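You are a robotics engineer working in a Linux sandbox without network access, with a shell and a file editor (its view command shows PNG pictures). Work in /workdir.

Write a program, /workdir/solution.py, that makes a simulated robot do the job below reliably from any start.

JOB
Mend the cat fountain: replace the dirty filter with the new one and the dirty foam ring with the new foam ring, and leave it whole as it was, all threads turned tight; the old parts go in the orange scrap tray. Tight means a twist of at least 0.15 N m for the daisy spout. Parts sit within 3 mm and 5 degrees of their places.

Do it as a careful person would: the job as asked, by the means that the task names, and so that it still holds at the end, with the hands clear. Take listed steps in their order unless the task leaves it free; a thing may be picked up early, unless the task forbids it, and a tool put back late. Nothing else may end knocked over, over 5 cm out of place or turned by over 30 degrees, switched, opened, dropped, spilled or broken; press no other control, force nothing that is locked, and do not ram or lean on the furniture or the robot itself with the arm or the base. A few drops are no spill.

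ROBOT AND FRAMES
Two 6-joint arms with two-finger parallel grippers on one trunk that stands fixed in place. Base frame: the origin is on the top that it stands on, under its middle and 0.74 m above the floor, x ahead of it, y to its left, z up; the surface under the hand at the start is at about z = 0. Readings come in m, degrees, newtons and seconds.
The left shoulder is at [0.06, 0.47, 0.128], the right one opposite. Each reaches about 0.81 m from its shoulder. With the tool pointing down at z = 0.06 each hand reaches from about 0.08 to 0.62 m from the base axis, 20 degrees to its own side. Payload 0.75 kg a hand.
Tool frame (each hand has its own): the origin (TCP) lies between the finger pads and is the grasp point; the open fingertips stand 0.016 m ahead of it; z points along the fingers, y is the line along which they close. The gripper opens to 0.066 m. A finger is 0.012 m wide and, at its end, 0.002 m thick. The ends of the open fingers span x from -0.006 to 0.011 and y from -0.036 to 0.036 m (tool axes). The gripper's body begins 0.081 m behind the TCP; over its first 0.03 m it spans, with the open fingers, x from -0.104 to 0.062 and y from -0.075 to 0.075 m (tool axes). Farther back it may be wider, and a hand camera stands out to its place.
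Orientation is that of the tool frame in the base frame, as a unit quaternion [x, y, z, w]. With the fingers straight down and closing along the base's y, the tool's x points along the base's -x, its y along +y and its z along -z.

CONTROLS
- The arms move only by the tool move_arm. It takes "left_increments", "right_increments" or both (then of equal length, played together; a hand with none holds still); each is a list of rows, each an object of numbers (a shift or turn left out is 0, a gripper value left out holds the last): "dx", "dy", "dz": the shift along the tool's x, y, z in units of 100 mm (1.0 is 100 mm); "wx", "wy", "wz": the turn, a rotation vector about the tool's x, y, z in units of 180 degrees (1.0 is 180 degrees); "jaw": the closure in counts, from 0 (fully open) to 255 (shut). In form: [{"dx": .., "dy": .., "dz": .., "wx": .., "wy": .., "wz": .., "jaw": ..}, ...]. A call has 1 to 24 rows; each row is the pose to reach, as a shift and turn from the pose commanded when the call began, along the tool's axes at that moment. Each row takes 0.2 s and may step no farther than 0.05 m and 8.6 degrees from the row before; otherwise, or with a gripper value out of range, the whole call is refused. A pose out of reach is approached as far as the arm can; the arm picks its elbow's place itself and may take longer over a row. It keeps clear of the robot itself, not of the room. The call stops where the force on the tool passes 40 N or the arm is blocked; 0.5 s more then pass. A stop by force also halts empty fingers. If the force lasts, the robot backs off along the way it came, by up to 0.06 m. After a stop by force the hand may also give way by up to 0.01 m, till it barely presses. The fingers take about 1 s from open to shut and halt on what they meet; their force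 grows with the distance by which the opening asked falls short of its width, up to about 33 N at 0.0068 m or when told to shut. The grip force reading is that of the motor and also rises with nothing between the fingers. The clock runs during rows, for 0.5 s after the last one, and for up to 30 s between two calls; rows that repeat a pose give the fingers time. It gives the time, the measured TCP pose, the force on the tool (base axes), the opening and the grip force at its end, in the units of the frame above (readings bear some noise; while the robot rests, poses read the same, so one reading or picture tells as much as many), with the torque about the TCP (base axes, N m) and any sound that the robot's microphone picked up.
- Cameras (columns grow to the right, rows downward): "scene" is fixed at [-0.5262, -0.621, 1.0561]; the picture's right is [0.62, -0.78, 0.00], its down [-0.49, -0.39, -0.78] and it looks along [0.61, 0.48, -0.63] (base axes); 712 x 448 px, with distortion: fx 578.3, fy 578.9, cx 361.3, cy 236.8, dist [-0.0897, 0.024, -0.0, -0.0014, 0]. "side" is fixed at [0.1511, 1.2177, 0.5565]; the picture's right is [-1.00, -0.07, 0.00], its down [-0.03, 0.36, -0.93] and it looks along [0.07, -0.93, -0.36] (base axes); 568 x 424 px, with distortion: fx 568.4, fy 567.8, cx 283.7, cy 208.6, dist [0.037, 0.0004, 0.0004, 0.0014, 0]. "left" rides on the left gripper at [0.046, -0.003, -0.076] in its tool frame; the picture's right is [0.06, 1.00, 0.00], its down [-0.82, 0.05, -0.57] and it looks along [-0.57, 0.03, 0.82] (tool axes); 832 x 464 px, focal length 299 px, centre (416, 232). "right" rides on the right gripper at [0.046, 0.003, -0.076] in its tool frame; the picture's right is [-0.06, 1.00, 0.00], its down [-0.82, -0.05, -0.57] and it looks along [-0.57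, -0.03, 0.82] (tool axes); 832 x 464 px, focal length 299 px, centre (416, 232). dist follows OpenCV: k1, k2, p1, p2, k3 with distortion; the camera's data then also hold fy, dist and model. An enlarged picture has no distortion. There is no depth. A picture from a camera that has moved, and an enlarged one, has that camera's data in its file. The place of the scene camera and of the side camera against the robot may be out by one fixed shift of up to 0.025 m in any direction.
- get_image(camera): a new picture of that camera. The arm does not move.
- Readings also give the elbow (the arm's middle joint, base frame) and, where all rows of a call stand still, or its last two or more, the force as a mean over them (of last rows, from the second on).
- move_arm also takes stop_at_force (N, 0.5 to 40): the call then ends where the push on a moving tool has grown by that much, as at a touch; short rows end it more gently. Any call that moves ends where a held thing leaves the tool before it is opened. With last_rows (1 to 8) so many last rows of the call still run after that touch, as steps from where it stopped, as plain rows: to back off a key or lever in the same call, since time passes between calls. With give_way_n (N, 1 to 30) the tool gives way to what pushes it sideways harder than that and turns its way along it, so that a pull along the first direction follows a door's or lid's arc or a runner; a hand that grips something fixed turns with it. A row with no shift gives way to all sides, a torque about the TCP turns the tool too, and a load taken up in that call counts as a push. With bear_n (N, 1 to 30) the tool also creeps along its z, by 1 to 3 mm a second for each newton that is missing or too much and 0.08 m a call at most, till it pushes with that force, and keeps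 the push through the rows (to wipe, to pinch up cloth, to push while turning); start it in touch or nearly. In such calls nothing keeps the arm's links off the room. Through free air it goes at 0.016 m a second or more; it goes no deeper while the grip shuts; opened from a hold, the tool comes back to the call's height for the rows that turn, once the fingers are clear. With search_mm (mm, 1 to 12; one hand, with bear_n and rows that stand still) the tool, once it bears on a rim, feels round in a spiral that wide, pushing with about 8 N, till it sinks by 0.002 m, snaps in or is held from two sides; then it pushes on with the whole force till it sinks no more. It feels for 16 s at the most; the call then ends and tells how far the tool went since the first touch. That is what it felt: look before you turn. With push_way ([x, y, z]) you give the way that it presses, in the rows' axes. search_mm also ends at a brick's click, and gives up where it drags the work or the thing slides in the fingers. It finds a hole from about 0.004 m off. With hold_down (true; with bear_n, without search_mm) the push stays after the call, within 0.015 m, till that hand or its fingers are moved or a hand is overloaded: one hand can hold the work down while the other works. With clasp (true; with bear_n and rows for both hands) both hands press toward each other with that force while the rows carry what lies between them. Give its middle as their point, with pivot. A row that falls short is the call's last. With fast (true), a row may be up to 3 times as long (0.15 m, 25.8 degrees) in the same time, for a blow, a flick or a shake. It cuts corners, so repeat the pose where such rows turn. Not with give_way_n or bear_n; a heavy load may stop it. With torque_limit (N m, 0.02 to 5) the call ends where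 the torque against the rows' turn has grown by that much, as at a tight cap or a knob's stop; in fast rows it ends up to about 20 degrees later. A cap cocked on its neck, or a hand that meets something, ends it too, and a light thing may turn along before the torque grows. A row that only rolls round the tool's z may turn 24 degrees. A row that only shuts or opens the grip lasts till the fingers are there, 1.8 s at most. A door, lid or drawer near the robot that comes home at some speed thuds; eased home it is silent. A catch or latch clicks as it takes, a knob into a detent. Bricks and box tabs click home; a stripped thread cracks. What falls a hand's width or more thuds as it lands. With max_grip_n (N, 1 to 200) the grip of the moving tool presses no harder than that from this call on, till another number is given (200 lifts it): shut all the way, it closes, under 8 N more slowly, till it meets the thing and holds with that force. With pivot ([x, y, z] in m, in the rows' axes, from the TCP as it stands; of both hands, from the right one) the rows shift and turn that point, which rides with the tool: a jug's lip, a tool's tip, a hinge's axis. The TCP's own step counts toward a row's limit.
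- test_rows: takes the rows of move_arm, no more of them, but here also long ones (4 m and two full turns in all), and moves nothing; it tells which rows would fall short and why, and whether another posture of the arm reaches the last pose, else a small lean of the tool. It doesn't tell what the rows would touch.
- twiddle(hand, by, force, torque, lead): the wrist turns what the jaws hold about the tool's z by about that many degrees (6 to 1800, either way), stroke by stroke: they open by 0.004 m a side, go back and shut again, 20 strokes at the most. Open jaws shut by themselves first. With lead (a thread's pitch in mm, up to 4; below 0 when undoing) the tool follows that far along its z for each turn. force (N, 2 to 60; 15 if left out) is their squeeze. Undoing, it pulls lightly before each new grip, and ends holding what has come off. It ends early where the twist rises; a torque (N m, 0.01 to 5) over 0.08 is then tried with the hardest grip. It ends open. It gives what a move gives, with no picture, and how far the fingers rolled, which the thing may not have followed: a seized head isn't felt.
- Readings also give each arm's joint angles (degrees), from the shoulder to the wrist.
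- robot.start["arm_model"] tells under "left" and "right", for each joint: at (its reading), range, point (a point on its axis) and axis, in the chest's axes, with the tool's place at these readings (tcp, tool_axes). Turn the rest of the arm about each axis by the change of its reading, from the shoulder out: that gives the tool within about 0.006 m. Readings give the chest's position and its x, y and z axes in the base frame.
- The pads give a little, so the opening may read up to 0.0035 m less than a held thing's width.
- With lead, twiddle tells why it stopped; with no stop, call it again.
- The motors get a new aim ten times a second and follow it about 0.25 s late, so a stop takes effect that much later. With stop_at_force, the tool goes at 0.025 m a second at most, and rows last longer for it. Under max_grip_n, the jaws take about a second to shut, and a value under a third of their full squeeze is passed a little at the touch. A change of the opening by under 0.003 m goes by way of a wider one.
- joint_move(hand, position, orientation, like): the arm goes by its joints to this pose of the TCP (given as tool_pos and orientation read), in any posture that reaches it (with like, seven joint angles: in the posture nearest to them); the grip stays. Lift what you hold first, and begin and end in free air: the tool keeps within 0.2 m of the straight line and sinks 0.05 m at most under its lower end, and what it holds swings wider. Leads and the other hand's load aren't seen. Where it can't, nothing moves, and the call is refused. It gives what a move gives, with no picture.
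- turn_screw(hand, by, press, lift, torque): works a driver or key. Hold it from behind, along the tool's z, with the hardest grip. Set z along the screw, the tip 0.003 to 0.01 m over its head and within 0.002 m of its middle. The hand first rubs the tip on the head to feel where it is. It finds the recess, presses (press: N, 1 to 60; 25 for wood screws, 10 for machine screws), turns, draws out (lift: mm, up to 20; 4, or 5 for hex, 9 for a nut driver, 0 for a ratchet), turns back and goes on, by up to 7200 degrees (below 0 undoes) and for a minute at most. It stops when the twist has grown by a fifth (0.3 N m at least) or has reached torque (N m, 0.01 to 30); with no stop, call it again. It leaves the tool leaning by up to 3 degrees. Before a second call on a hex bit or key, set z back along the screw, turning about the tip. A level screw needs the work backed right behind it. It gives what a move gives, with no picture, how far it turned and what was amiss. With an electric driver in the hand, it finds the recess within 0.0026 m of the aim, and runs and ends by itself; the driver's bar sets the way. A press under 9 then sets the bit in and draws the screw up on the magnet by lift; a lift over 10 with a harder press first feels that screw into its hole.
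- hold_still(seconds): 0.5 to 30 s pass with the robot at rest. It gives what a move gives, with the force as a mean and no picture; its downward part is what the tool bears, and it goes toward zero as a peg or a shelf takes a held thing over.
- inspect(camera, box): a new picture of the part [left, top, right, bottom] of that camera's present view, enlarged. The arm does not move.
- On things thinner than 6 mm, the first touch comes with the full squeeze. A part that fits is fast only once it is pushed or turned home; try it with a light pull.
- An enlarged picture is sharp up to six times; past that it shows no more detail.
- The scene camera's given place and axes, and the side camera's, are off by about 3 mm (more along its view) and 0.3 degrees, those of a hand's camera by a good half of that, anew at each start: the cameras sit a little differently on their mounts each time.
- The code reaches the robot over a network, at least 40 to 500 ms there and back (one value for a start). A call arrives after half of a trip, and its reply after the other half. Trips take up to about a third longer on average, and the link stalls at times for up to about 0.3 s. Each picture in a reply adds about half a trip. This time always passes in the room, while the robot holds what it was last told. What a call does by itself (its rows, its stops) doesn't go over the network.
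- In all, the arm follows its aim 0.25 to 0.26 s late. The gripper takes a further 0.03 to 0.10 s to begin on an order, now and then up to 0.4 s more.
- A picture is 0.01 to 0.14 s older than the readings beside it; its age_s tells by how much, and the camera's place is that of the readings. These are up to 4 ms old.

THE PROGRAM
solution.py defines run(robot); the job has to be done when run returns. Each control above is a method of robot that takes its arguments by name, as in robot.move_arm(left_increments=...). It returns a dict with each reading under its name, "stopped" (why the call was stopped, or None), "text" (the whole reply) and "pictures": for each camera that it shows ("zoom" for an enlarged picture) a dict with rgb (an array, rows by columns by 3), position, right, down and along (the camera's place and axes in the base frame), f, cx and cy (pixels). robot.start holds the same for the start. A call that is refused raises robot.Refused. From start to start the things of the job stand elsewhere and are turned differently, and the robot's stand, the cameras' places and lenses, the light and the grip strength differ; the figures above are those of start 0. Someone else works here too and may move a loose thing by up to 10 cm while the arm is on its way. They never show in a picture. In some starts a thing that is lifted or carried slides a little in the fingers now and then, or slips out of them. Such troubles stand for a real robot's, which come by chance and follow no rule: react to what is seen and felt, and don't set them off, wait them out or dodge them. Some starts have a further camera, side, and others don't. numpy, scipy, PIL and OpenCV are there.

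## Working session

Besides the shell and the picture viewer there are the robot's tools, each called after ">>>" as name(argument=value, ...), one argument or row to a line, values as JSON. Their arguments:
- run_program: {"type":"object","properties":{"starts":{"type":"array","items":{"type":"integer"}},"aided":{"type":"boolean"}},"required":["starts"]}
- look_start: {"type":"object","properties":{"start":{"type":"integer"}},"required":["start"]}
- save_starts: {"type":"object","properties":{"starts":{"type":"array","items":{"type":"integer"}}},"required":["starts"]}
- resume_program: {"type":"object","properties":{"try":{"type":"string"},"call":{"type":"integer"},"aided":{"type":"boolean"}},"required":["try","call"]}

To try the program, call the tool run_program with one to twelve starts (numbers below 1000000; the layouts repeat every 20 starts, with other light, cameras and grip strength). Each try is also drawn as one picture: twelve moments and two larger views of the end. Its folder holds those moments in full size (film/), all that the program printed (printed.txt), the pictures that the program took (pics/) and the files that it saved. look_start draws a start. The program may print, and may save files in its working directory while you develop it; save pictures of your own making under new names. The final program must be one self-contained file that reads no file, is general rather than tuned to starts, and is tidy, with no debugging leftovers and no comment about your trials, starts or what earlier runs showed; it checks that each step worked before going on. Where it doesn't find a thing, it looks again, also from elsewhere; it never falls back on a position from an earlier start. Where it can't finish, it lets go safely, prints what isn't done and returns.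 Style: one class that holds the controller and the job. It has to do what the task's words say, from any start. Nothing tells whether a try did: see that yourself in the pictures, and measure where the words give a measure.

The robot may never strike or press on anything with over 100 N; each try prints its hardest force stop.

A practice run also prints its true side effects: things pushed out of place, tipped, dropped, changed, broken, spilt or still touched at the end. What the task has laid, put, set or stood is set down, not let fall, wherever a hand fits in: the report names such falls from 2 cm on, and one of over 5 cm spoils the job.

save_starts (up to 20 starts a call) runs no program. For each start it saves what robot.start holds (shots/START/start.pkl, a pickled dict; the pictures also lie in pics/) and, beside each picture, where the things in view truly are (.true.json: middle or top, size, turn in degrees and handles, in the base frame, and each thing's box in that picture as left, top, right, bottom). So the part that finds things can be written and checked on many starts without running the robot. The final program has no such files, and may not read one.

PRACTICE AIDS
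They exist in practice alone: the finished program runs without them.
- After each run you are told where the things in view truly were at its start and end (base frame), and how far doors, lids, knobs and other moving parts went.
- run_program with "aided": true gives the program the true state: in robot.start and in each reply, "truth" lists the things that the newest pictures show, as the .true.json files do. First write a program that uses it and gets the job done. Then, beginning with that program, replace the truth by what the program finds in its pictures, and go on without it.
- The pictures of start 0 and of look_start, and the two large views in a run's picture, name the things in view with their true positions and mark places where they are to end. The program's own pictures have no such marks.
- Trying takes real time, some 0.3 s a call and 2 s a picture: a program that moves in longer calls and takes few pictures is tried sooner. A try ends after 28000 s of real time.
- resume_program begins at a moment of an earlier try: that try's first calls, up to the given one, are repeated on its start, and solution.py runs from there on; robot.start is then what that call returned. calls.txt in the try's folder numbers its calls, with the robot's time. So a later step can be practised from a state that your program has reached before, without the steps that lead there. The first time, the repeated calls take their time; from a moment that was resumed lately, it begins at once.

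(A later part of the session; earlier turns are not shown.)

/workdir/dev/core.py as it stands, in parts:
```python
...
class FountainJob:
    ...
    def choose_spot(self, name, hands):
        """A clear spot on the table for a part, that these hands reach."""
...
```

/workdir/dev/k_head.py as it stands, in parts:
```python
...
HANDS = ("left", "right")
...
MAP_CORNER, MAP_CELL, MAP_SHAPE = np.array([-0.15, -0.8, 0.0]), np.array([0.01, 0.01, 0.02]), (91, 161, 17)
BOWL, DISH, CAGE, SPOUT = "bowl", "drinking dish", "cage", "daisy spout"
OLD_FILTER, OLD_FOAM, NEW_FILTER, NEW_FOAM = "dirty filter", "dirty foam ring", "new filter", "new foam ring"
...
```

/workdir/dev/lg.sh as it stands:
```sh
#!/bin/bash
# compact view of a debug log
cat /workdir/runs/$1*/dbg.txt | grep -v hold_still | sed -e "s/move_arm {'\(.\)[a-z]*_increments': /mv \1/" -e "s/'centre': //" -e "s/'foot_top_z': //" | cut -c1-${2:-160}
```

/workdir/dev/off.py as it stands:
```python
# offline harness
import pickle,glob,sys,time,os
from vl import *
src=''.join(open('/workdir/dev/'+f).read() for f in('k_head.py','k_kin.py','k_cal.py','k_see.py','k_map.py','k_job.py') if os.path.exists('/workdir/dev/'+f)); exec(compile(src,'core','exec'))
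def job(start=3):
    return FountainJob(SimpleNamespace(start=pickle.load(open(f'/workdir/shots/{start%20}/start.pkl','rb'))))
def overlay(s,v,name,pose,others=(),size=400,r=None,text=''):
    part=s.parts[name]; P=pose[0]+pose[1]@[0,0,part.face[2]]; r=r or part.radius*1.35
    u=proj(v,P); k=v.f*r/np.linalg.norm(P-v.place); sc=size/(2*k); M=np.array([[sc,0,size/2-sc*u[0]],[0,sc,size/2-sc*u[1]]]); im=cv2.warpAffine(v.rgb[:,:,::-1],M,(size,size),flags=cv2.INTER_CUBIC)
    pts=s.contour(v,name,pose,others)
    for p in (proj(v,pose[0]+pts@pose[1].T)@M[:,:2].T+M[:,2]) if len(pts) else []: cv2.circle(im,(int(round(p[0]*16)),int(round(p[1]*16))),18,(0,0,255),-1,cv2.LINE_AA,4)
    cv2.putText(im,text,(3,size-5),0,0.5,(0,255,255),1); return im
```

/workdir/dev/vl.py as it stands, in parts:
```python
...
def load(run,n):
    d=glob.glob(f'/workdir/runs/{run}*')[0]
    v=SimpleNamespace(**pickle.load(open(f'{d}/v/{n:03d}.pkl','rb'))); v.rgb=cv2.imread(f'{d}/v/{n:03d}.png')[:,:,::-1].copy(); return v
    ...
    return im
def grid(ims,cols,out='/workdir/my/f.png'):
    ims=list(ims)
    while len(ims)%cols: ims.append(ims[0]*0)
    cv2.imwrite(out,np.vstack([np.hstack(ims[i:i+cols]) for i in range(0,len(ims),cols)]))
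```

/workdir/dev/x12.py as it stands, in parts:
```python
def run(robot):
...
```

```bash
cd /workdir/dev; for s in 12 6 13; do echo == $s; ./lg.sh 018_start$s 200 | grep '^@\|fit\|CHECK'; done; ls /workdir/runs/018_start13*/ /workdir/runs/018_start13*/v | head -120 | tr '\n' ' '
```

```text
== 12
   fit right 1 20 0.43 [ 0.3276  0.2322 -1.9109]
   fit right 2 22 0.55 [ 0.3226  0.2328 -1.8939]
   fit right 3 21 0.53 [ 0.3235  0.235  -1.8939]
   fit right 4 20 0.56 [ 0.3239  0.2354 -1.8977]
   fit right 5 20 0.63 [ 0.3244  0.2381 -1.8955]
   fit right 6 21 0.65 [ 0.3242  0.2367 -1.8936]
   fit right 7 19 0.66 [ 0.3247  0.2374 -1.8975]
   fit right 8 21 0.64 [ 0.3248  0.2373 -1.8976]
   fit left 1 19 0.30 [0.3069 0.2442 2.5345]
   fit left 2 15 0.40 [0.3077 0.2449 2.5728]
   fit left 3 20 0.52 [0.3092 0.2433 2.5657]
   fit left 4 18 0.53 [0.309  0.2439 2.5757]
   fit left 5 16 0.63 [0.3089 0.2444 2.5746]
   fit left 6 18 0.61 [0.3089 0.2444 2.5736]
   fit left 7 16 0.60 [0.3089 0.2443 2.5728]
   fit left 8 20 0.60 [0.309  0.2443 2.5738]
   fit left 9 13 0.60 [0.309  0.2443 2.5737]
CHECKPOINT 73 
@ left [ 0.0611  0.1031  0.1152 -0.1224 -0.1697  2.2728] [-1.3673 -1.0588 -0.0057] [0.9919 1.     1.0155]
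@ right [ 1.2869  0.5187 -0.2239 -4.4113  0.151  -1.1795] [-1.6528  0.629  -2.0491] [0.977  1.     1.0291]
@ bowl [0.3088 0.2441 0.    ] [0.309, 0.245, 0.047] tray (array([ 0.31 , -0.212,  0.004]), 88) [([0.31, -0.21, 0.013], -90.0)]
@ new filter [ 0.2505  0.3518 -0.0006] [0.25, 0.352, 0.007]
@ new foam ring None None
@ cpu 26.202600919 time 124.8
@ move err [ 0.5 -0.8 -3.6]
@ settle [0.6 0.3 0.5]
@  glide -0.015 True [-0.6  0.3  0.9] [0.13 0.83 0.32 0.18 0.21 0.16] [-0.09 -0.41 -0.    0.26 -0.03 -0.03]
@  glide -0.03 True [0.4 0.3 0.1] [0.07 0.82 0.39 0.06 0.24 0.1 ] [ 0.02 -0.42  0.07  0.19 -0.05  0.02]
@  glide -0.06 True [-0.7  0.7 -0.9] [0.1  0.76 0.37 0.16 0.2  0.08] [-0.04 -0.49  0.05  0.29 -0.01 -0.02]
@  glide -0.045 True [-0.5 -0.2  0.8] [0.08 0.74 0.46 0.15 0.2  0.09] [ 0.06 -0.47 -0.03  0.18 -0.06 -0.04]
@  glide 0 True [-0.3 -0.2 -0.3] [0.08 0.76 0.57 0.17 0.27 0.12] [ 0.03 -0.4  -0.14  0.16  0.02 -0.03]
@ move err [-0.1  0.3 -1.5]
@ settle [ 0.2  0.2 -1.8]
@  glide -0.015 True [-0.4  0.6  2. ] [0.1  0.8  0.64 0.2  0.48 0.22] [ 0.03 -1.57  0.4   0.17 -0.31  0.18]
@  glide -0.03 True [-0.1  0.4 -0.4] [0.1  0.7  0.39 0.17 0.22 0.1 ] [ 0.02 -1.41  0.15  0.2  -0.05  0.07]
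@  glide -0.06 True [-0.2 -0.1  3. ] [0.11 0.73 0.47 0.2  0.33 0.15] [-0.02 -1.3   0.23  0.25 -0.16  0.02]
@  glide -0.045 True [-0.3 -0.3  1.1] [0.12 0.89 0.56 0.19 0.37 0.13] [-0.03 -1.13  0.14  0.2  -0.12  0.02]
@  glide 0 True [0.7 0.2 0.7] [0.12 0.93 0.34 0.18 0.25 0.08] [-0.01 -1.09  0.36  0.2  -0.23  0.07]
== 6
   fit left 1 18 0.36 [0.1734 0.0176 1.9601]
   fit left 2 15 0.49 [0.1811 0.021  2.0349]
   fit left 3 19 0.53 [0.181  0.0204 2.0409]
   fit left 4 18 0.49 [0.181  0.0208 2.0421]
   fit left 5 17 0.51 [0.1814 0.0203 2.0397]
   fit left 6 20 0.52 [0.1813 0.0202 2.039 ]
   fit left 7 22 0.57 [0.1814 0.0202 2.0383]
   fit left 8 15 0.56 [0.1815 0.0202 2.0385]
   fit right 1 20 0.36 [ 0.2025  0.0222 -1.8678]
   fit right 2 18 0.43 [ 0.2037  0.0222 -1.8719]
   fit right 3 20 0.49 [ 0.2034  0.022  -1.8741]
   fit right 4 20 0.52 [ 0.2042  0.0241 -1.8682]
   fit right 5 17 0.51 [ 0.2043  0.0242 -1.8696]
   fit right 6 16 0.52 [ 0.2042  0.024  -1.8703]
   fit right 7 20 0.53 [ 0.2043  0.0242 -1.869 ]
   fit right 8 16 0.57 [ 0.2044  0.0241 -1.869 ]
CHECKPOINT 72 
@ left [-2.0366 -0.3318  0.0332  3.4624  1.1507  4.4178] [ 1.0279  0.47   -1.2067] [1.1314 1.     0.9648]
@ right [ 0.8101  0.0264 -0.182  -0.4493 -2.3702  0.0887] [-2.5018 -1.1227 -0.7302] [0.9648 1.     1.0513]
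@ bowl [0.1974 0.0261 0.    ] [0.195, 0.025, 0.047] tray (array([ 0.218, -0.26 ,  0.004]), 92) [([0.21, -0.26, 0.013], -90.0)]
@ new filter [0.1545 0.2343 0.    ] [0.156, 0.236, 0.007]
@ new foam ring [ 0.125   0.1779 -0.0009] [0.126, 0.18, 0.009]
@ cpu 24.413282456 time 110.5
@ move err [-0.5 -1.9  0.2]
@ settle [ 1.  -1.8  0.8]
@  glide -0.015 True [-0.   2.1  0.4] [0.07 0.71 0.62 0.08 0.35 0.08] [ 0.29  0.24 -0.15 -0.3   0.01  0.33]
@  glide -0.03 True [-0.7  0.2 -0.7] [0.07 0.7  0.55 0.1  0.35 0.08] [ 0.36  0.25 -0.22 -0.34  0.    0.35]
@  glide -0.06 True [-0.1  0.1  1.4] [0.11 0.61 0.62 0.12 0.35 0.09] [ 0.3   0.16 -0.15 -0.4   0.    0.4 ]
@  glide -0.045 True [ 0.3  0.5 -0.1] [0.14 0.77 0.49 0.13 0.33 0.08] [ 0.24  0.01 -0.02 -0.34 -0.02  0.43]
@  glide 0 True [ 0.6  0.1 -0.8] [0.22 0.8  0.64 0.11 0.48 0.08] [ 0.43  0.4  -0.32 -0.34  0.18  0.55]
@ move err [-1.9 -0.2 -3.4]
@ settle [-0.9  0.1 -0.2]
@  glide -0.015 True [ 1.6 -0.3 -0. ] [0.15 0.93 0.64 0.1  0.37 0.11] [ 0.19 -0.65 -0.15 -0.25  0.21  0.26]
@  glide -0.03 True [-0.6 -0.1  1.9] [0.18 0.86 0.64 0.14 0.42 0.08] [ 0.23 -0.42 -0.14 -0.31  0.16  0.33]
@  glide -0.06 True [-0.5  0.3  0.4] [0.21 0.88 0.5  0.13 0.39 0.08] [ 0.18 -0.37 -0.28 -0.34  0.19  0.32]
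@  glide -0.045 True [-0.2  0.3 -0.8] [0.21 0.84 0.35 0.18 0.16 0.08] [ 0.17 -0.41 -0.13 -0.39 -0.04  0.3 ]
@  glide 0 True [ 1.2 -0.5 -0.6] [0.2  0.97 0.47 0.2  0.36 0.08] [ 0.24 -0.28 -0.43 -0.47  0.23  0.32]
== 13
   fit right 1 19 0.42 [ 0.0825  0.2547 -1.1361]
   fit right 2 20 0.63 [ 0.0728  0.2497 -1.0901]
   fit right 3 18 0.59 [ 0.0752  0.2494 -1.0967]
   fit left 1 14 0.47 [0.0754 0.2461 1.5031]
   fit left 2 19 0.62 [0.0802 0.2455 1.5116]
   fit left 3 18 0.58 [0.0798 0.2456 1.5072]
   fit left 4 17 0.62 [0.0796 0.2455 1.5071]
   fit left 5 21 0.59 [0.0797 0.2451 1.5082]
   fit left 6 12 0.58 [0.0796 0.2451 1.5081]
   fit right 1 18 0.40 [ 0.0823  0.2541 -1.1362]
   fit right 2 21 0.45 [ 0.0724  0.2504 -1.084 ]
   fit right 3 18 0.54 [ 0.0736  0.2491 -1.0945]
   fit left 1 12 0.45 [0.0758 0.2463 1.7616]
   fit left 2 21 0.50 [0.08   0.2459 1.7702]
   fit left 3 19 0.46 [0.0797 0.245  1.7675]
   fit left 4 17 0.56 [0.0796 0.2457 1.7677]
   fit left 5 21 0.54 [0.0796 0.2452 1.7684]
   fit left 6 12 0.57 [0.0795 0.2453 1.768 ]
   fit right 1 20 0.40 [ 0.0821  0.2543 -1.1353]
   fit right 2 20 0.41 [ 0.0723  0.2506 -1.0883]
   fit right 3 19 0.54 [ 0.0739  0.2501 -1.0926]
   fit left 1 12 0.62 [0.076  0.2465 1.763 ]
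   fit left 2 20 0.72 [0.0794 0.2458 1.7699]
   fit left 3 18 0.62 [0.0793 0.2453 1.7687]
   fit left 4 15 0.62 [0.0794 0.2457 1.7674]
   fit left 5 21 0.59 [0.0794 0.2452 1.7685]
   fit left 6 12 0.63 [0.0794 0.2451 1.7683]
/workdir/runs/018_start13/: calls.txt dbg.txt film film.png pics printed.txt solution.py v  /workdir/runs/018_start13/v: 004.pkl 004.png 006.pkl 006.png 008.pkl 008.png 010.pkl 010.png 013.pkl 013.png 015.pkl 015.png 017.pkl 017.png 019.pkl 019.png 023.pkl 023.png 026.pkl 026.png 029.pkl 029.png 032.pkl 032.png 038.pkl 038.png 042.pkl 042.png 045.pkl 045.png 048.pkl 048.png 051.pkl 051.png 054.pkl 054.png 056.pkl 056.png 058.pkl 058.png 060.pkl 060.png 062.pkl 062.png 065.pkl 065.png 067.pkl 067.png 069.pkl 069.png 071.pkl 071.png 075.pkl 075.png 078.pkl 078.png 081.pkl 081.png 084.pkl 084.png 090.pkl 090.png 094.pkl 094.png 097.pkl 097.png 100.pkl 100.png 103.pkl 103.png 106.pkl 106.png 108.pkl 108.png 110.pkl 110.png 112.pkl 112.png 114.pkl 114.png 117.pkl 117.png 119.pkl 119.png 121.pkl 121.png 123.pkl 123.png 127.pkl 127.png 130.pkl 130.png 133.pkl 133.png 136.pkl 136.png 142.pkl 142.png 146.pkl 146.png 149.pkl 149.png 152.pkl 152.png 155.pkl 155.png 158.pkl 158.png 
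```

```bash
cd /workdir/dev; cat vl.py sheet.py; cat > m1.py <<'E'
from off import *
ims=[]
for run,ck in(('018_start12','ck73'),('018_start6','ck72')):
    d=pickle.load(open(f'/workdir/runs/{run}/{ck}.pkl','rb')); s=job(int(run.split('start')[1])); s.__dict__.update(d)
    row=[]
    for k in(0,3,6,10):
        a=s.room[:,:,k]; im=np.clip(a/0.1,0,1)*200+55*(a>0); im=cv2.cvtColor(im.astype(np.uint8),cv2.COLOR_GRAY2BGR)
        im=cv2.resize(im,None,fx=4,fy=4,interpolation=cv2.INTER_NEAREST)
        def px(p): c=(np.array(p[:2])-MAP_CORNER[:2])/0.01*4+2; return int(c[1]),int(c[0])
        for n,t in s.truths.items():
            if 'centre' in t: cv2.circle(im,px(t['centre']),int(max(t['size'][:2])*200),(0,0,255),1)
        if k==0:
            s.spots={}
            for n,h in((OLD_FILTER,HANDS),(DISH,[s.main]),(SPOUT,[s.main]),(CAGE,[s.main])):
                t=time.time(); s.spots[n]=s.choose_spot(n,h); print(n,s.spots[n],time.time()-t)
        for n,p in s.spots.items(): cv2.circle(im,px(p),int(s.parts[n].radius*400),(0,200,0),1)
        im=np.ascontiguousarray(im[::-1,::-1]); cv2.putText(im,f'z={k*.02}',(5,20),0,.6,(255,0,0),2); row.append(im)
    ims.append(np.vstack(row))
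cv2.imwrite('/workdir/my/f.png',np.hstack(ims))
E
python3 m1.py
```

```text
import pickle,cv2,numpy as np,glob
from types import SimpleNamespace
np.set_printoptions(precision=4,suppress=True,linewidth=200)
def load(run,n):
    d=glob.glob(f'/workdir/runs/{run}*')[0]
    v=SimpleNamespace(**pickle.load(open(f'{d}/v/{n:03d}.pkl','rb'))); v.rgb=cv2.imread(f'{d}/v/{n:03d}.png')[:,:,::-1].copy(); return v
def cam(v): return dict(C=v.place,Rc=v.axes,f=v.f,cx=v.centre[0]+.5,cy=v.centre[1]+.5,rgb=v.rgb)
def proj(v,P):
    l=(np.asarray(P)-v.place)@v.axes.T; return l[...,:2]/l[...,2:]*v.f+v.centre
def crop(v,P,r,size=480,circles=(),c=None):
    u=proj(v,P); k=v.f*r/np.linalg.norm(np.asarray(P)-v.place); s=size/(2*k)
    M=np.array([[s,0,size/2-s*u[0]],[0,s,size/2-s*u[1]]]); im=cv2.warpAffine(v.rgb[:,:,::-1],M,(size,size),flags=cv2.INTER_CUBIC)
    for q in circles:
        rr,z=q[:2]; cc=q[2] if len(q)>2 else (c if c is not None else P)
        a=np.arange(36)*np.pi/18; w=proj(v,np.c_[cc[0]+rr*np.cos(a),cc[1]+rr*np.sin(a),0*a+z])@M[:,:2].T+M[:,2]
        for p in w: cv2.circle(im,(int(round(p[0]*16)),int(round(p[1]*16))),16,(0,0,255),-1,cv2.LINE_AA,4)
    return im
def grid(ims,cols,out='/workdir/my/f.png'):
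    ims=list(ims)
    while len(ims)%cols: ims.append(ims[0]*0)
    cv2.imwrite(out,np.vstack([np.hstack(ims[i:i+cols]) for i in range(0,len(ims),cols)]))
import sys,cv2,numpy as np,glob
def sheet(files,out,cols=3,w=660):
    ims=[]
    for f in files:
        i=cv2.imread(f); h=int(w*464/832); s=min(w/i.shape[1],h/i.shape[0]); i=cv2.resize(i,None,fx=s,fy=s,interpolation=cv2.INTER_AREA)
        t=np.zeros((h,w,3),np.uint8); t[:min(h,i.shape[0]),:min(w,i.shape[1])]=i[:h,:w]
        cv2.putText(t,f.split('/')[-1][:-4],(5,h-8),0,0.6,(0,255,255),2); ims.append(t)
    while len(ims)%cols: ims.append(ims[0]*0)
    cv2.imwrite(out,np.vstack([np.hstack(ims[i:i+cols]) for i in range(0,len(ims),cols)]))
if __name__=='__main__':
    sheet(sys.argv[3:],'/workdir/my/f.png',int(sys.argv[1]),int(sys.argv[2]))
dirty filter [0.23 0.02 0.  ] 0.04118847846984863
drinking dish [0.36 0.48 0.  ] 0.015740394592285156
daisy spout [0.17 0.14 0.  ] 0.01828908920288086
cage [0.35 0.07 0.  ] 0.018177509307861328
dirty filter [ 0.09 -0.11  0.  ] 0.03602719306945801
drinking dish [ 0.42 -0.37  0.  ] 0.017167091369628906
daisy spout [ 0.3  -0.49  0.  ] 0.018781185150146484
cage [ 0.39 -0.54  0.  ] 0.01801156997680664
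```

View /workdir/my/f.png

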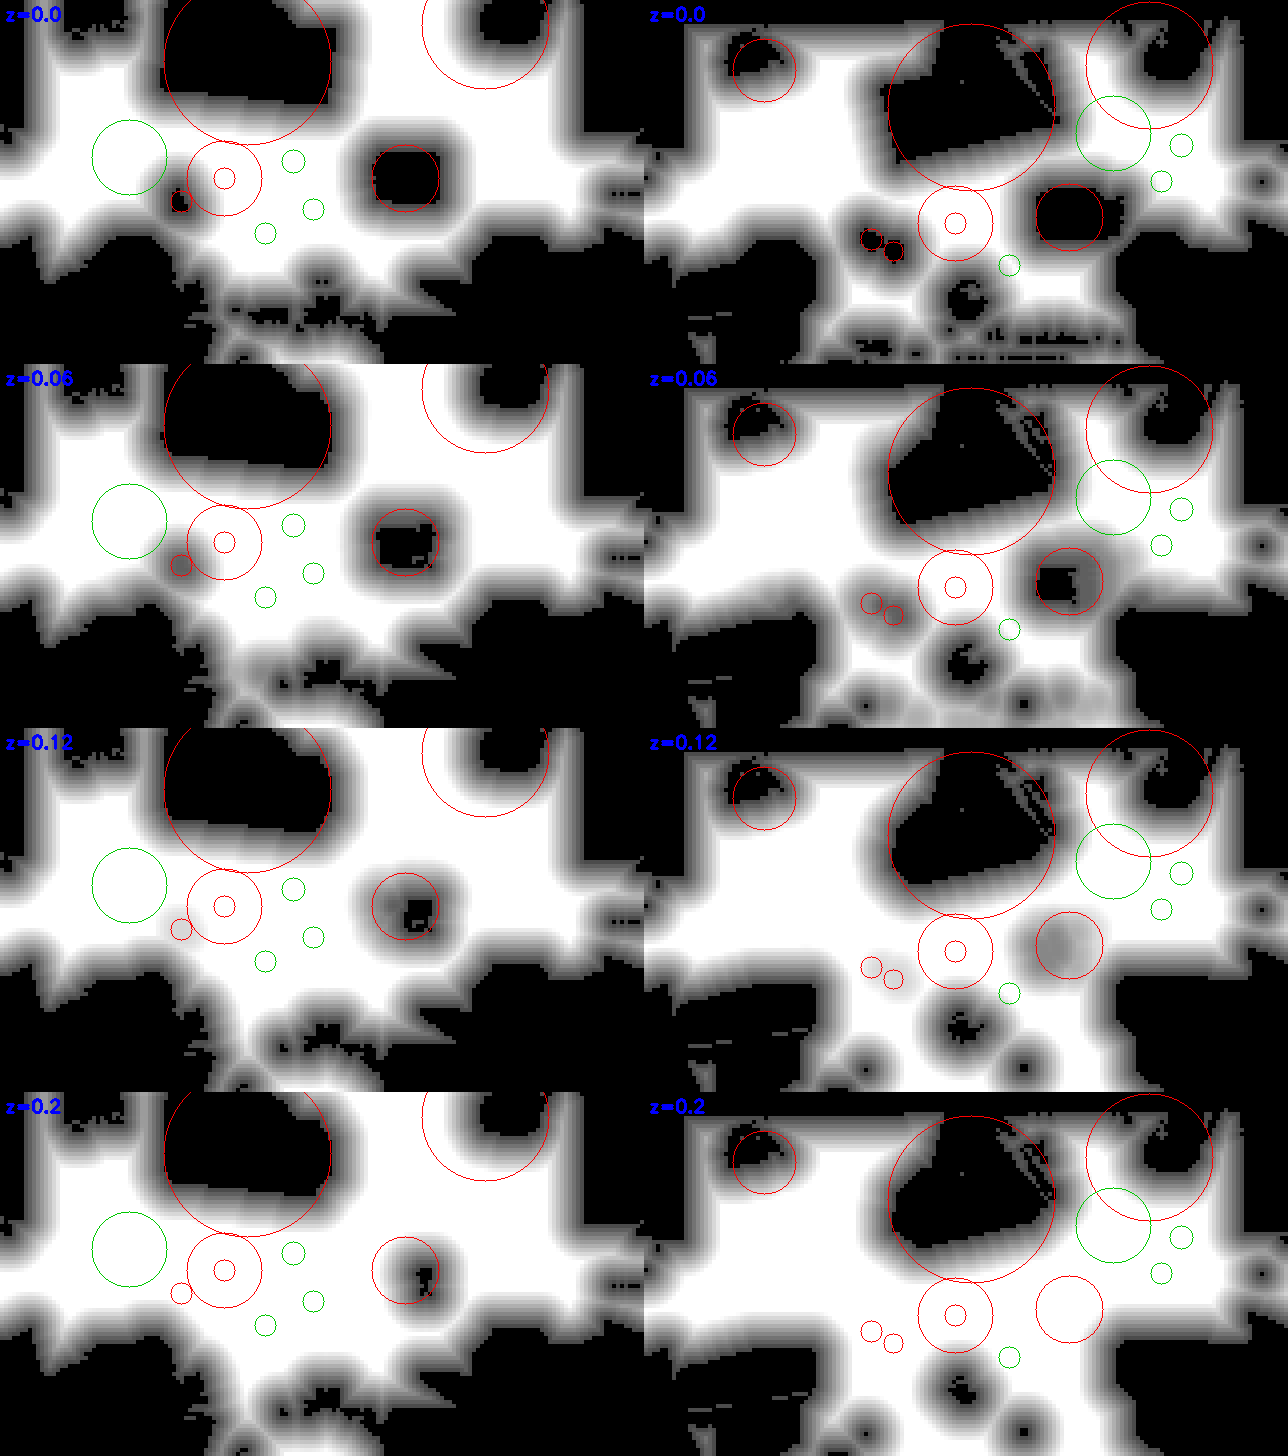

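View /workdir/runs/018_start12/film.png

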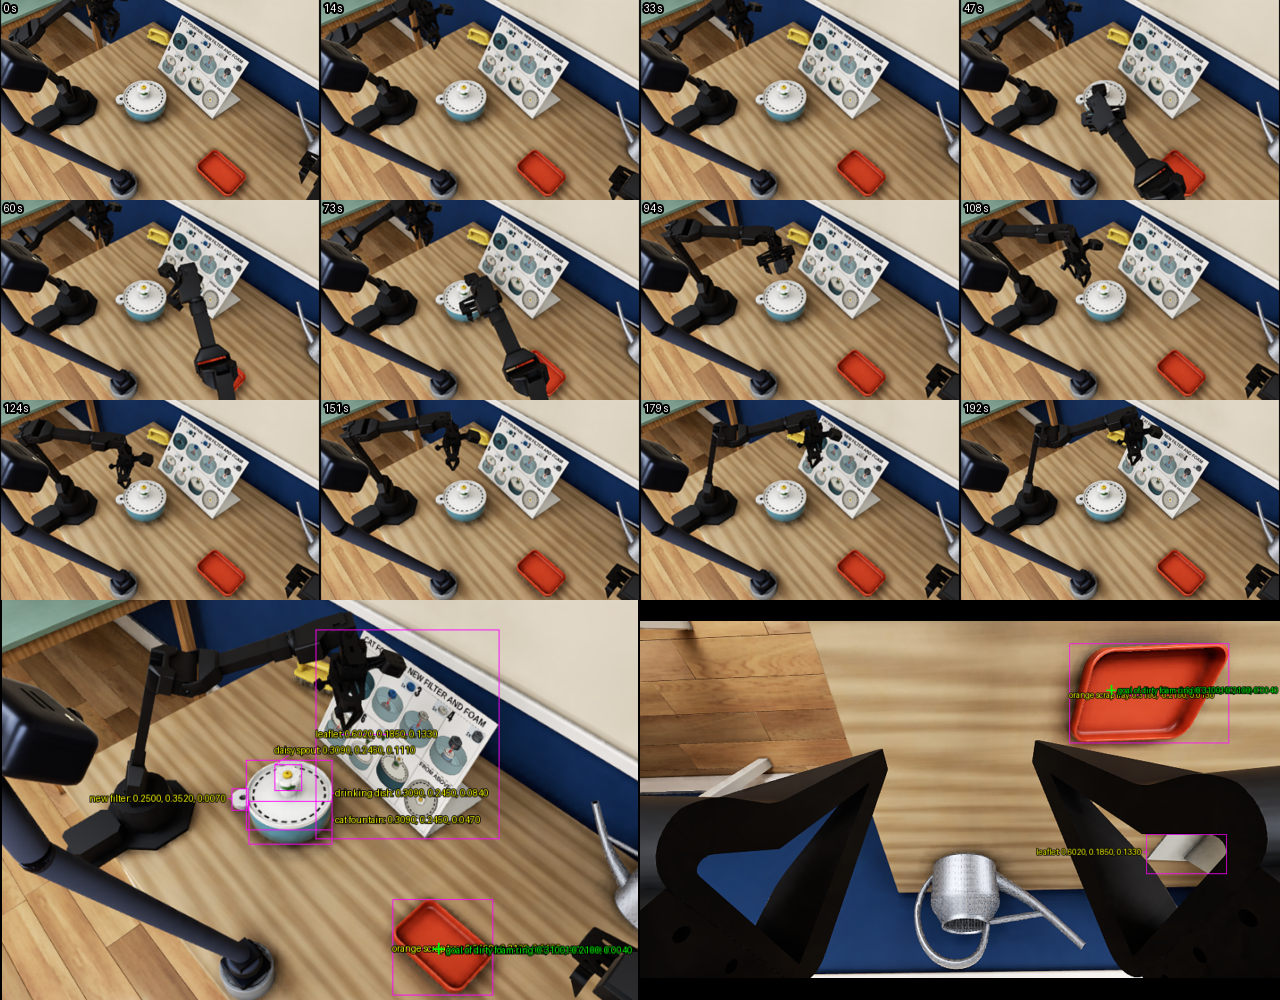

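```bash
cd /workdir/dev; for f in xlib.py x5.py x6.py x7.py x8.py x9.py; do echo "#### $f"; cat $f | cut -c1-220; done
```

```text
#### xlib.py
def at(s,h,xy,z,yaw=None,step=0.03,swing=False,settle=True,**kw):
    R=s.downward(s.bearing(h,xy) if yaw is None else yaw); p=np.r_[xy,z]
    s.move(h,p,R,step=step,swing=swing,**kw)
    if settle: s.settle(h,p,R,within=0.001,tries=3)
def orbit(s,h,c,zs=(0.16,0.19),back=0.07):
    for side,b,z,pitch in((0,back,zs[1],0),(-50,back+0.03,zs[0],-10),(50,back+0.04,zs[0],-15),(0,0.0,zs[0],15),(0,0.17,zs[0]-0.02,-25)):
        v=s.viewpoint(h,c,side*DEG,b,z,pitch*DEG)
        if v: s.move(h,*v,swing=True); s.call('hold_still',seconds=0.5); s.look(h)
def setdown(s,h,xy,z,name,swing=True):
    at(s,h,s.pose(h)[0][:2],0.16,settle=False); at(s,h,xy,0.16,swing=swing,settle=False); at(s,h,xy,z+0.01); at(s,h,xy,z,step=0.003,settle=False); s.look(h); s.tell(name)
    s.set_fingers(h,OPEN); at(s,h,xy,0.11,settle=False); s.look(h); s.tell(name); at(s,h,xy,0.17,settle=False)
def t2a(s,h,name):
    a=s.arms[h]; f=np.array(s.truths['cat fountain']['centre'][:2]); p=np.array(s.truths[name]['centre'][:2])
    d=s.angle_of(a.fountain-a.shoulder)-s.angle_of(f-a.shoulder)
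    return a.shoulder+s.turn(UP*d)[:2,:2]@(p-a.shoulder)
def spot(s,h,r,taken):
    f=np.array(s.truths['cat fountain']['centre'][:2]); best=None
    for x in np.arange(0.05,0.5,0.01):
        for y in np.arange(-0.3,0.72,0.01):
            p=np.array([x,y]); d=np.linalg.norm(p-s.arms[h].shoulder)
            if d<0.15+r or d>0.48: continue
            m=np.linalg.norm(p)-0.1-r
            for t in s.truths.values():
                if 'centre' not in t: continue
                a=np.radians(t['yaw']); q=np.array([[np.cos(a),np.sin(a)],[-np.sin(a),np.cos(a)]])@(p-t['centre'][:2]); hs=np.array(t['size'][:2])/2
                e=np.linalg.norm(q)-hs[0] if abs(hs[0]-hs[1])<0.003 else np.linalg.norm(np.maximum(abs(q)-hs,0))
                m=min(m,e-r)
            for q,rr in taken: m=min(m,np.linalg.norm(p-q)-r-rr)
            sc=min(m,0.05)-0.02*np.linalg.norm(p-f)
            if best is None or sc>best[0]: best=(sc,p)
    log('spot',best); taken.append((best[1],r)); return best[1]
#### x5.py
def run(robot):
    s=Dbg(robot,'/workdir/runs/008_start3/ck154.pkl'); s.ncall=158; h='left'; c=s.arms[h].fountain
    at(s,h,c,0.13,swing=True); s.set_fingers(h,0.045); s.look(h); at(s,h,c,0.083,step=0.01); s.set_fingers(h,0,20); s.look(h); at(s,h,c,0.15,step=0.006,settle=False); s.look(h); s.tell('filter cage','dirty filter')
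    s.zoom('side',np.r_[c,0.1],0.07,'a')
    setdown(s,h,np.array([0.2,0.27]),0.048,'filter cage')
    s.checkpoint()
    orbit(s,h,c,zs=(0.14,0.15))
    at(s,h,c,0.12,swing=True); at(s,h,c,0.067,step=0.01); s.look(h); s.set_fingers(h,0,10); s.look(h); at(s,h,c,0.14,step=0.006,settle=False); s.look(h); s.tell('dirty filter','dirty foam ring')
    s.zoom('side',np.r_[c,0.1],0.07,'b')
    setdown(s,h,np.array([0.3,-0.03]),0.019,'dirty filter')
    s.checkpoint()
    orbit(s,h,c,zs=(0.14,0.15))
    at(s,h,c,0.12,swing=True); at(s,h,c,0.054,step=0.01); s.look(h); s.set_fingers(h,0,8); s.look(h); at(s,h,c,0.14,step=0.006,settle=False); s.look(h); s.tell('dirty foam ring')
    s.zoom('side',np.r_[c,0.1],0.07,'c')
    setdown(s,h,np.array([0.21,-0.06]),0.024,'dirty foam ring')
    orbit(s,h,c,zs=(0.14,0.15))
    s.checkpoint()
#### x6.py
def run(robot):
    s=Dbg(robot,'/workdir/runs/009_start3/ck218.pkl'); s.ncall=238; h='left'; c=s.arms[h].fountain; setdown(s,h,np.array([0.21,-0.06]),0.024,'dirty foam ring')
    for name,zg,force,foot,hi,op in (('new foam ring',0.021,8,0.030,0.15,OPEN),('new filter',0.019,10,0.048,0.15,OPEN),('filter cage',0.047,20,0.035,0.17,0.045),('drinking dish',0.041,200,0.064,0.19,0.06)):
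        p=t2a(s,h,name); at(s,h,s.pose(h)[0][:2],0.17,settle=False); at(s,h,p,0.17,swing=True,settle=False); s.look(h); at(s,h,p,zg+0.04); s.look(h); at(s,h,p,zg,step=0.01); s.set_fingers(h,0,force); z0=s.pose(h)[0][2]; 
        at(s,h,p,hi,settle=False); s.look(h); at(s,h,c,hi,swing=True,settle=False); at(s,h,c,z0+0.101); s.look(h); s.tell(name)
        at(s,h,c,z0+foot+0.001,step=0.004,settle=False); s.look(h); s.tell(name); s.set_fingers(h,op); at(s,h,c,0.16,settle=False); s.set_fingers(h,OPEN); s.look(h); s.tell(name,'cat fountain')
    name='daisy spout'; p=t2a(s,h,name); at(s,h,c,0.18,settle=False); at(s,h,p,0.18,swing=True,settle=False); s.look(h); at(s,h,p,0.1); s.look(h); at(s,h,p,0.055,step=0.01); s.set_fingers(h,0,15); z0=s.pose(h)[0][2]; s.l
    at(s,h,p,0.19,settle=False); s.look(h); y=s.bearing(h,c)+150*DEG; at(s,h,c,0.19,swing=True,settle=False); at(s,h,c,0.19,yaw=y);  at(s,h,c,z0+0.11,yaw=y); s.look(h); s.tell(name); s.zoom('side',np.r_[c,0.12],0.05,'a')
    s.checkpoint()
#### x7.py
def run(robot):
    s=Dbg(robot,'/workdir/runs/007_start3/ck100.pkl'); s.ncall=104; h='left'; c=s.arms[h].fountain
    y=s.bearing(h,c)+150*DEG; at(s,h,c,0.19); at(s,h,c,0.19,yaw=y); at(s,h,c,0.163,yaw=y); s.look(h); s.tell('daisy spout')
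    at(s,h,c,0.146,yaw=y,step=0.003,settle=False); s.look(h); s.tell('daisy spout'); s.zoom('side',np.r_[c,0.12],0.05,'a')
    s.checkpoint()
    for k in range(5):
        for j in range(5):
            rows=[{'wz':(i+1)*12/180,'dz':(i+1)*12/360*0.03} for i in range(5)]
            r=s.call('move_arm',left_increments=rows,torque_limit=0.2); s.look(h); s.tell('daisy spout','cat fountain')
            if r['stopped']: break
        if r['stopped']: break
        s.set_fingers(h,OPEN); s.roll(h,-300*DEG); t=s.truths['daisy spout']['foot_top_z'][0]; R=s.downward(y); s.settle(h,np.r_[c,t+0.054],R); s.set_fingers(h,0,15); s.look(h); s.tell('daisy spout')
        s.checkpoint()
    s.checkpoint()
#### x8.py
def run(robot):
    s=Dbg(robot,'/workdir/runs/013_start3/ck184.pkl'); h='left'; c=s.arms[h].fountain
    def st(d,n):
        for k in range(n):
            r=s.call('move_arm',left_increments=[{'wz':d/180}]*3); s.look(h)
            log('@',d,'wrist %.2f'%np.degrees(s.wrist(h)),'Mz',r['left_moment'],'F',r['left_ft_force'],'spout',s.truths['daisy spout']['yaw'],'fount',s.truths['cat fountain']['yaw'],s.truths['cat fountain']['centre'])
    st(0,1); st(0.5,12); st(2,2); st(-0.5,12); st(-2,5); st(-10,2); st(10,2); st(1,16)
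#### x9.py
def run(robot):
    s=Dbg(robot); h='left'; s.park('right'); s.park('left')
    log('cal',s.calibrate(h,np.array(s.truths['cat fountain']['centre'][:2]))); c=s.arms[h].fountain; z=0.136
    taken=[]; dp=spot(s,h,0.097,taken); sp=spot(s,h,0.04,taken); s.taken=taken
    at(s,h,c,0.18,swing=True); at(s,h,c,z,step=0.01)
    for k in range(4):
        s.roll(h,150*DEG-s.wrist(h)); R=s.downward(s.yaw(h)); s.settle(h,np.r_[c,z],R,tries=3)
        s.set_fingers(h,0,15)
        for i in range(3):
            z+=0.003*100/360; s.move(h,np.r_[c,z],s.downward(s.yaw(h)+100*DEG))
        if k<3: s.set_fingers(h,OPEN)
    s.move(h,np.r_[c,z+0.04],s.downward(s.yaw(h)),step=0.006); s.roll(h,-s.wrist(h)); s.look(h); s.tell('daisy spout','cat fountain')
    at(s,h,sp,0.19,swing=True,settle=False); at(s,h,sp,0.062); at(s,h,sp,0.0535,step=0.003,settle=False); s.set_fingers(h,OPEN); at(s,h,sp,0.19,settle=False)
    at(s,h,c,0.19,swing=True,settle=False); at(s,h,c,0.106,step=0.015); s.set_fingers(h,0,200); at(s,h,c,0.19,step=0.01,settle=False)
    at(s,h,dp,0.19,swing=True,settle=False); at(s,h,dp,0.052); at(s,h,dp,0.041,step=0.003,settle=False); s.set_fingers(h,OPEN); at(s,h,dp,0.19,settle=False)
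    orbit(s,h,c); s.tell('cat fountain','new filter','new foam ring'); s.checkpoint()
```

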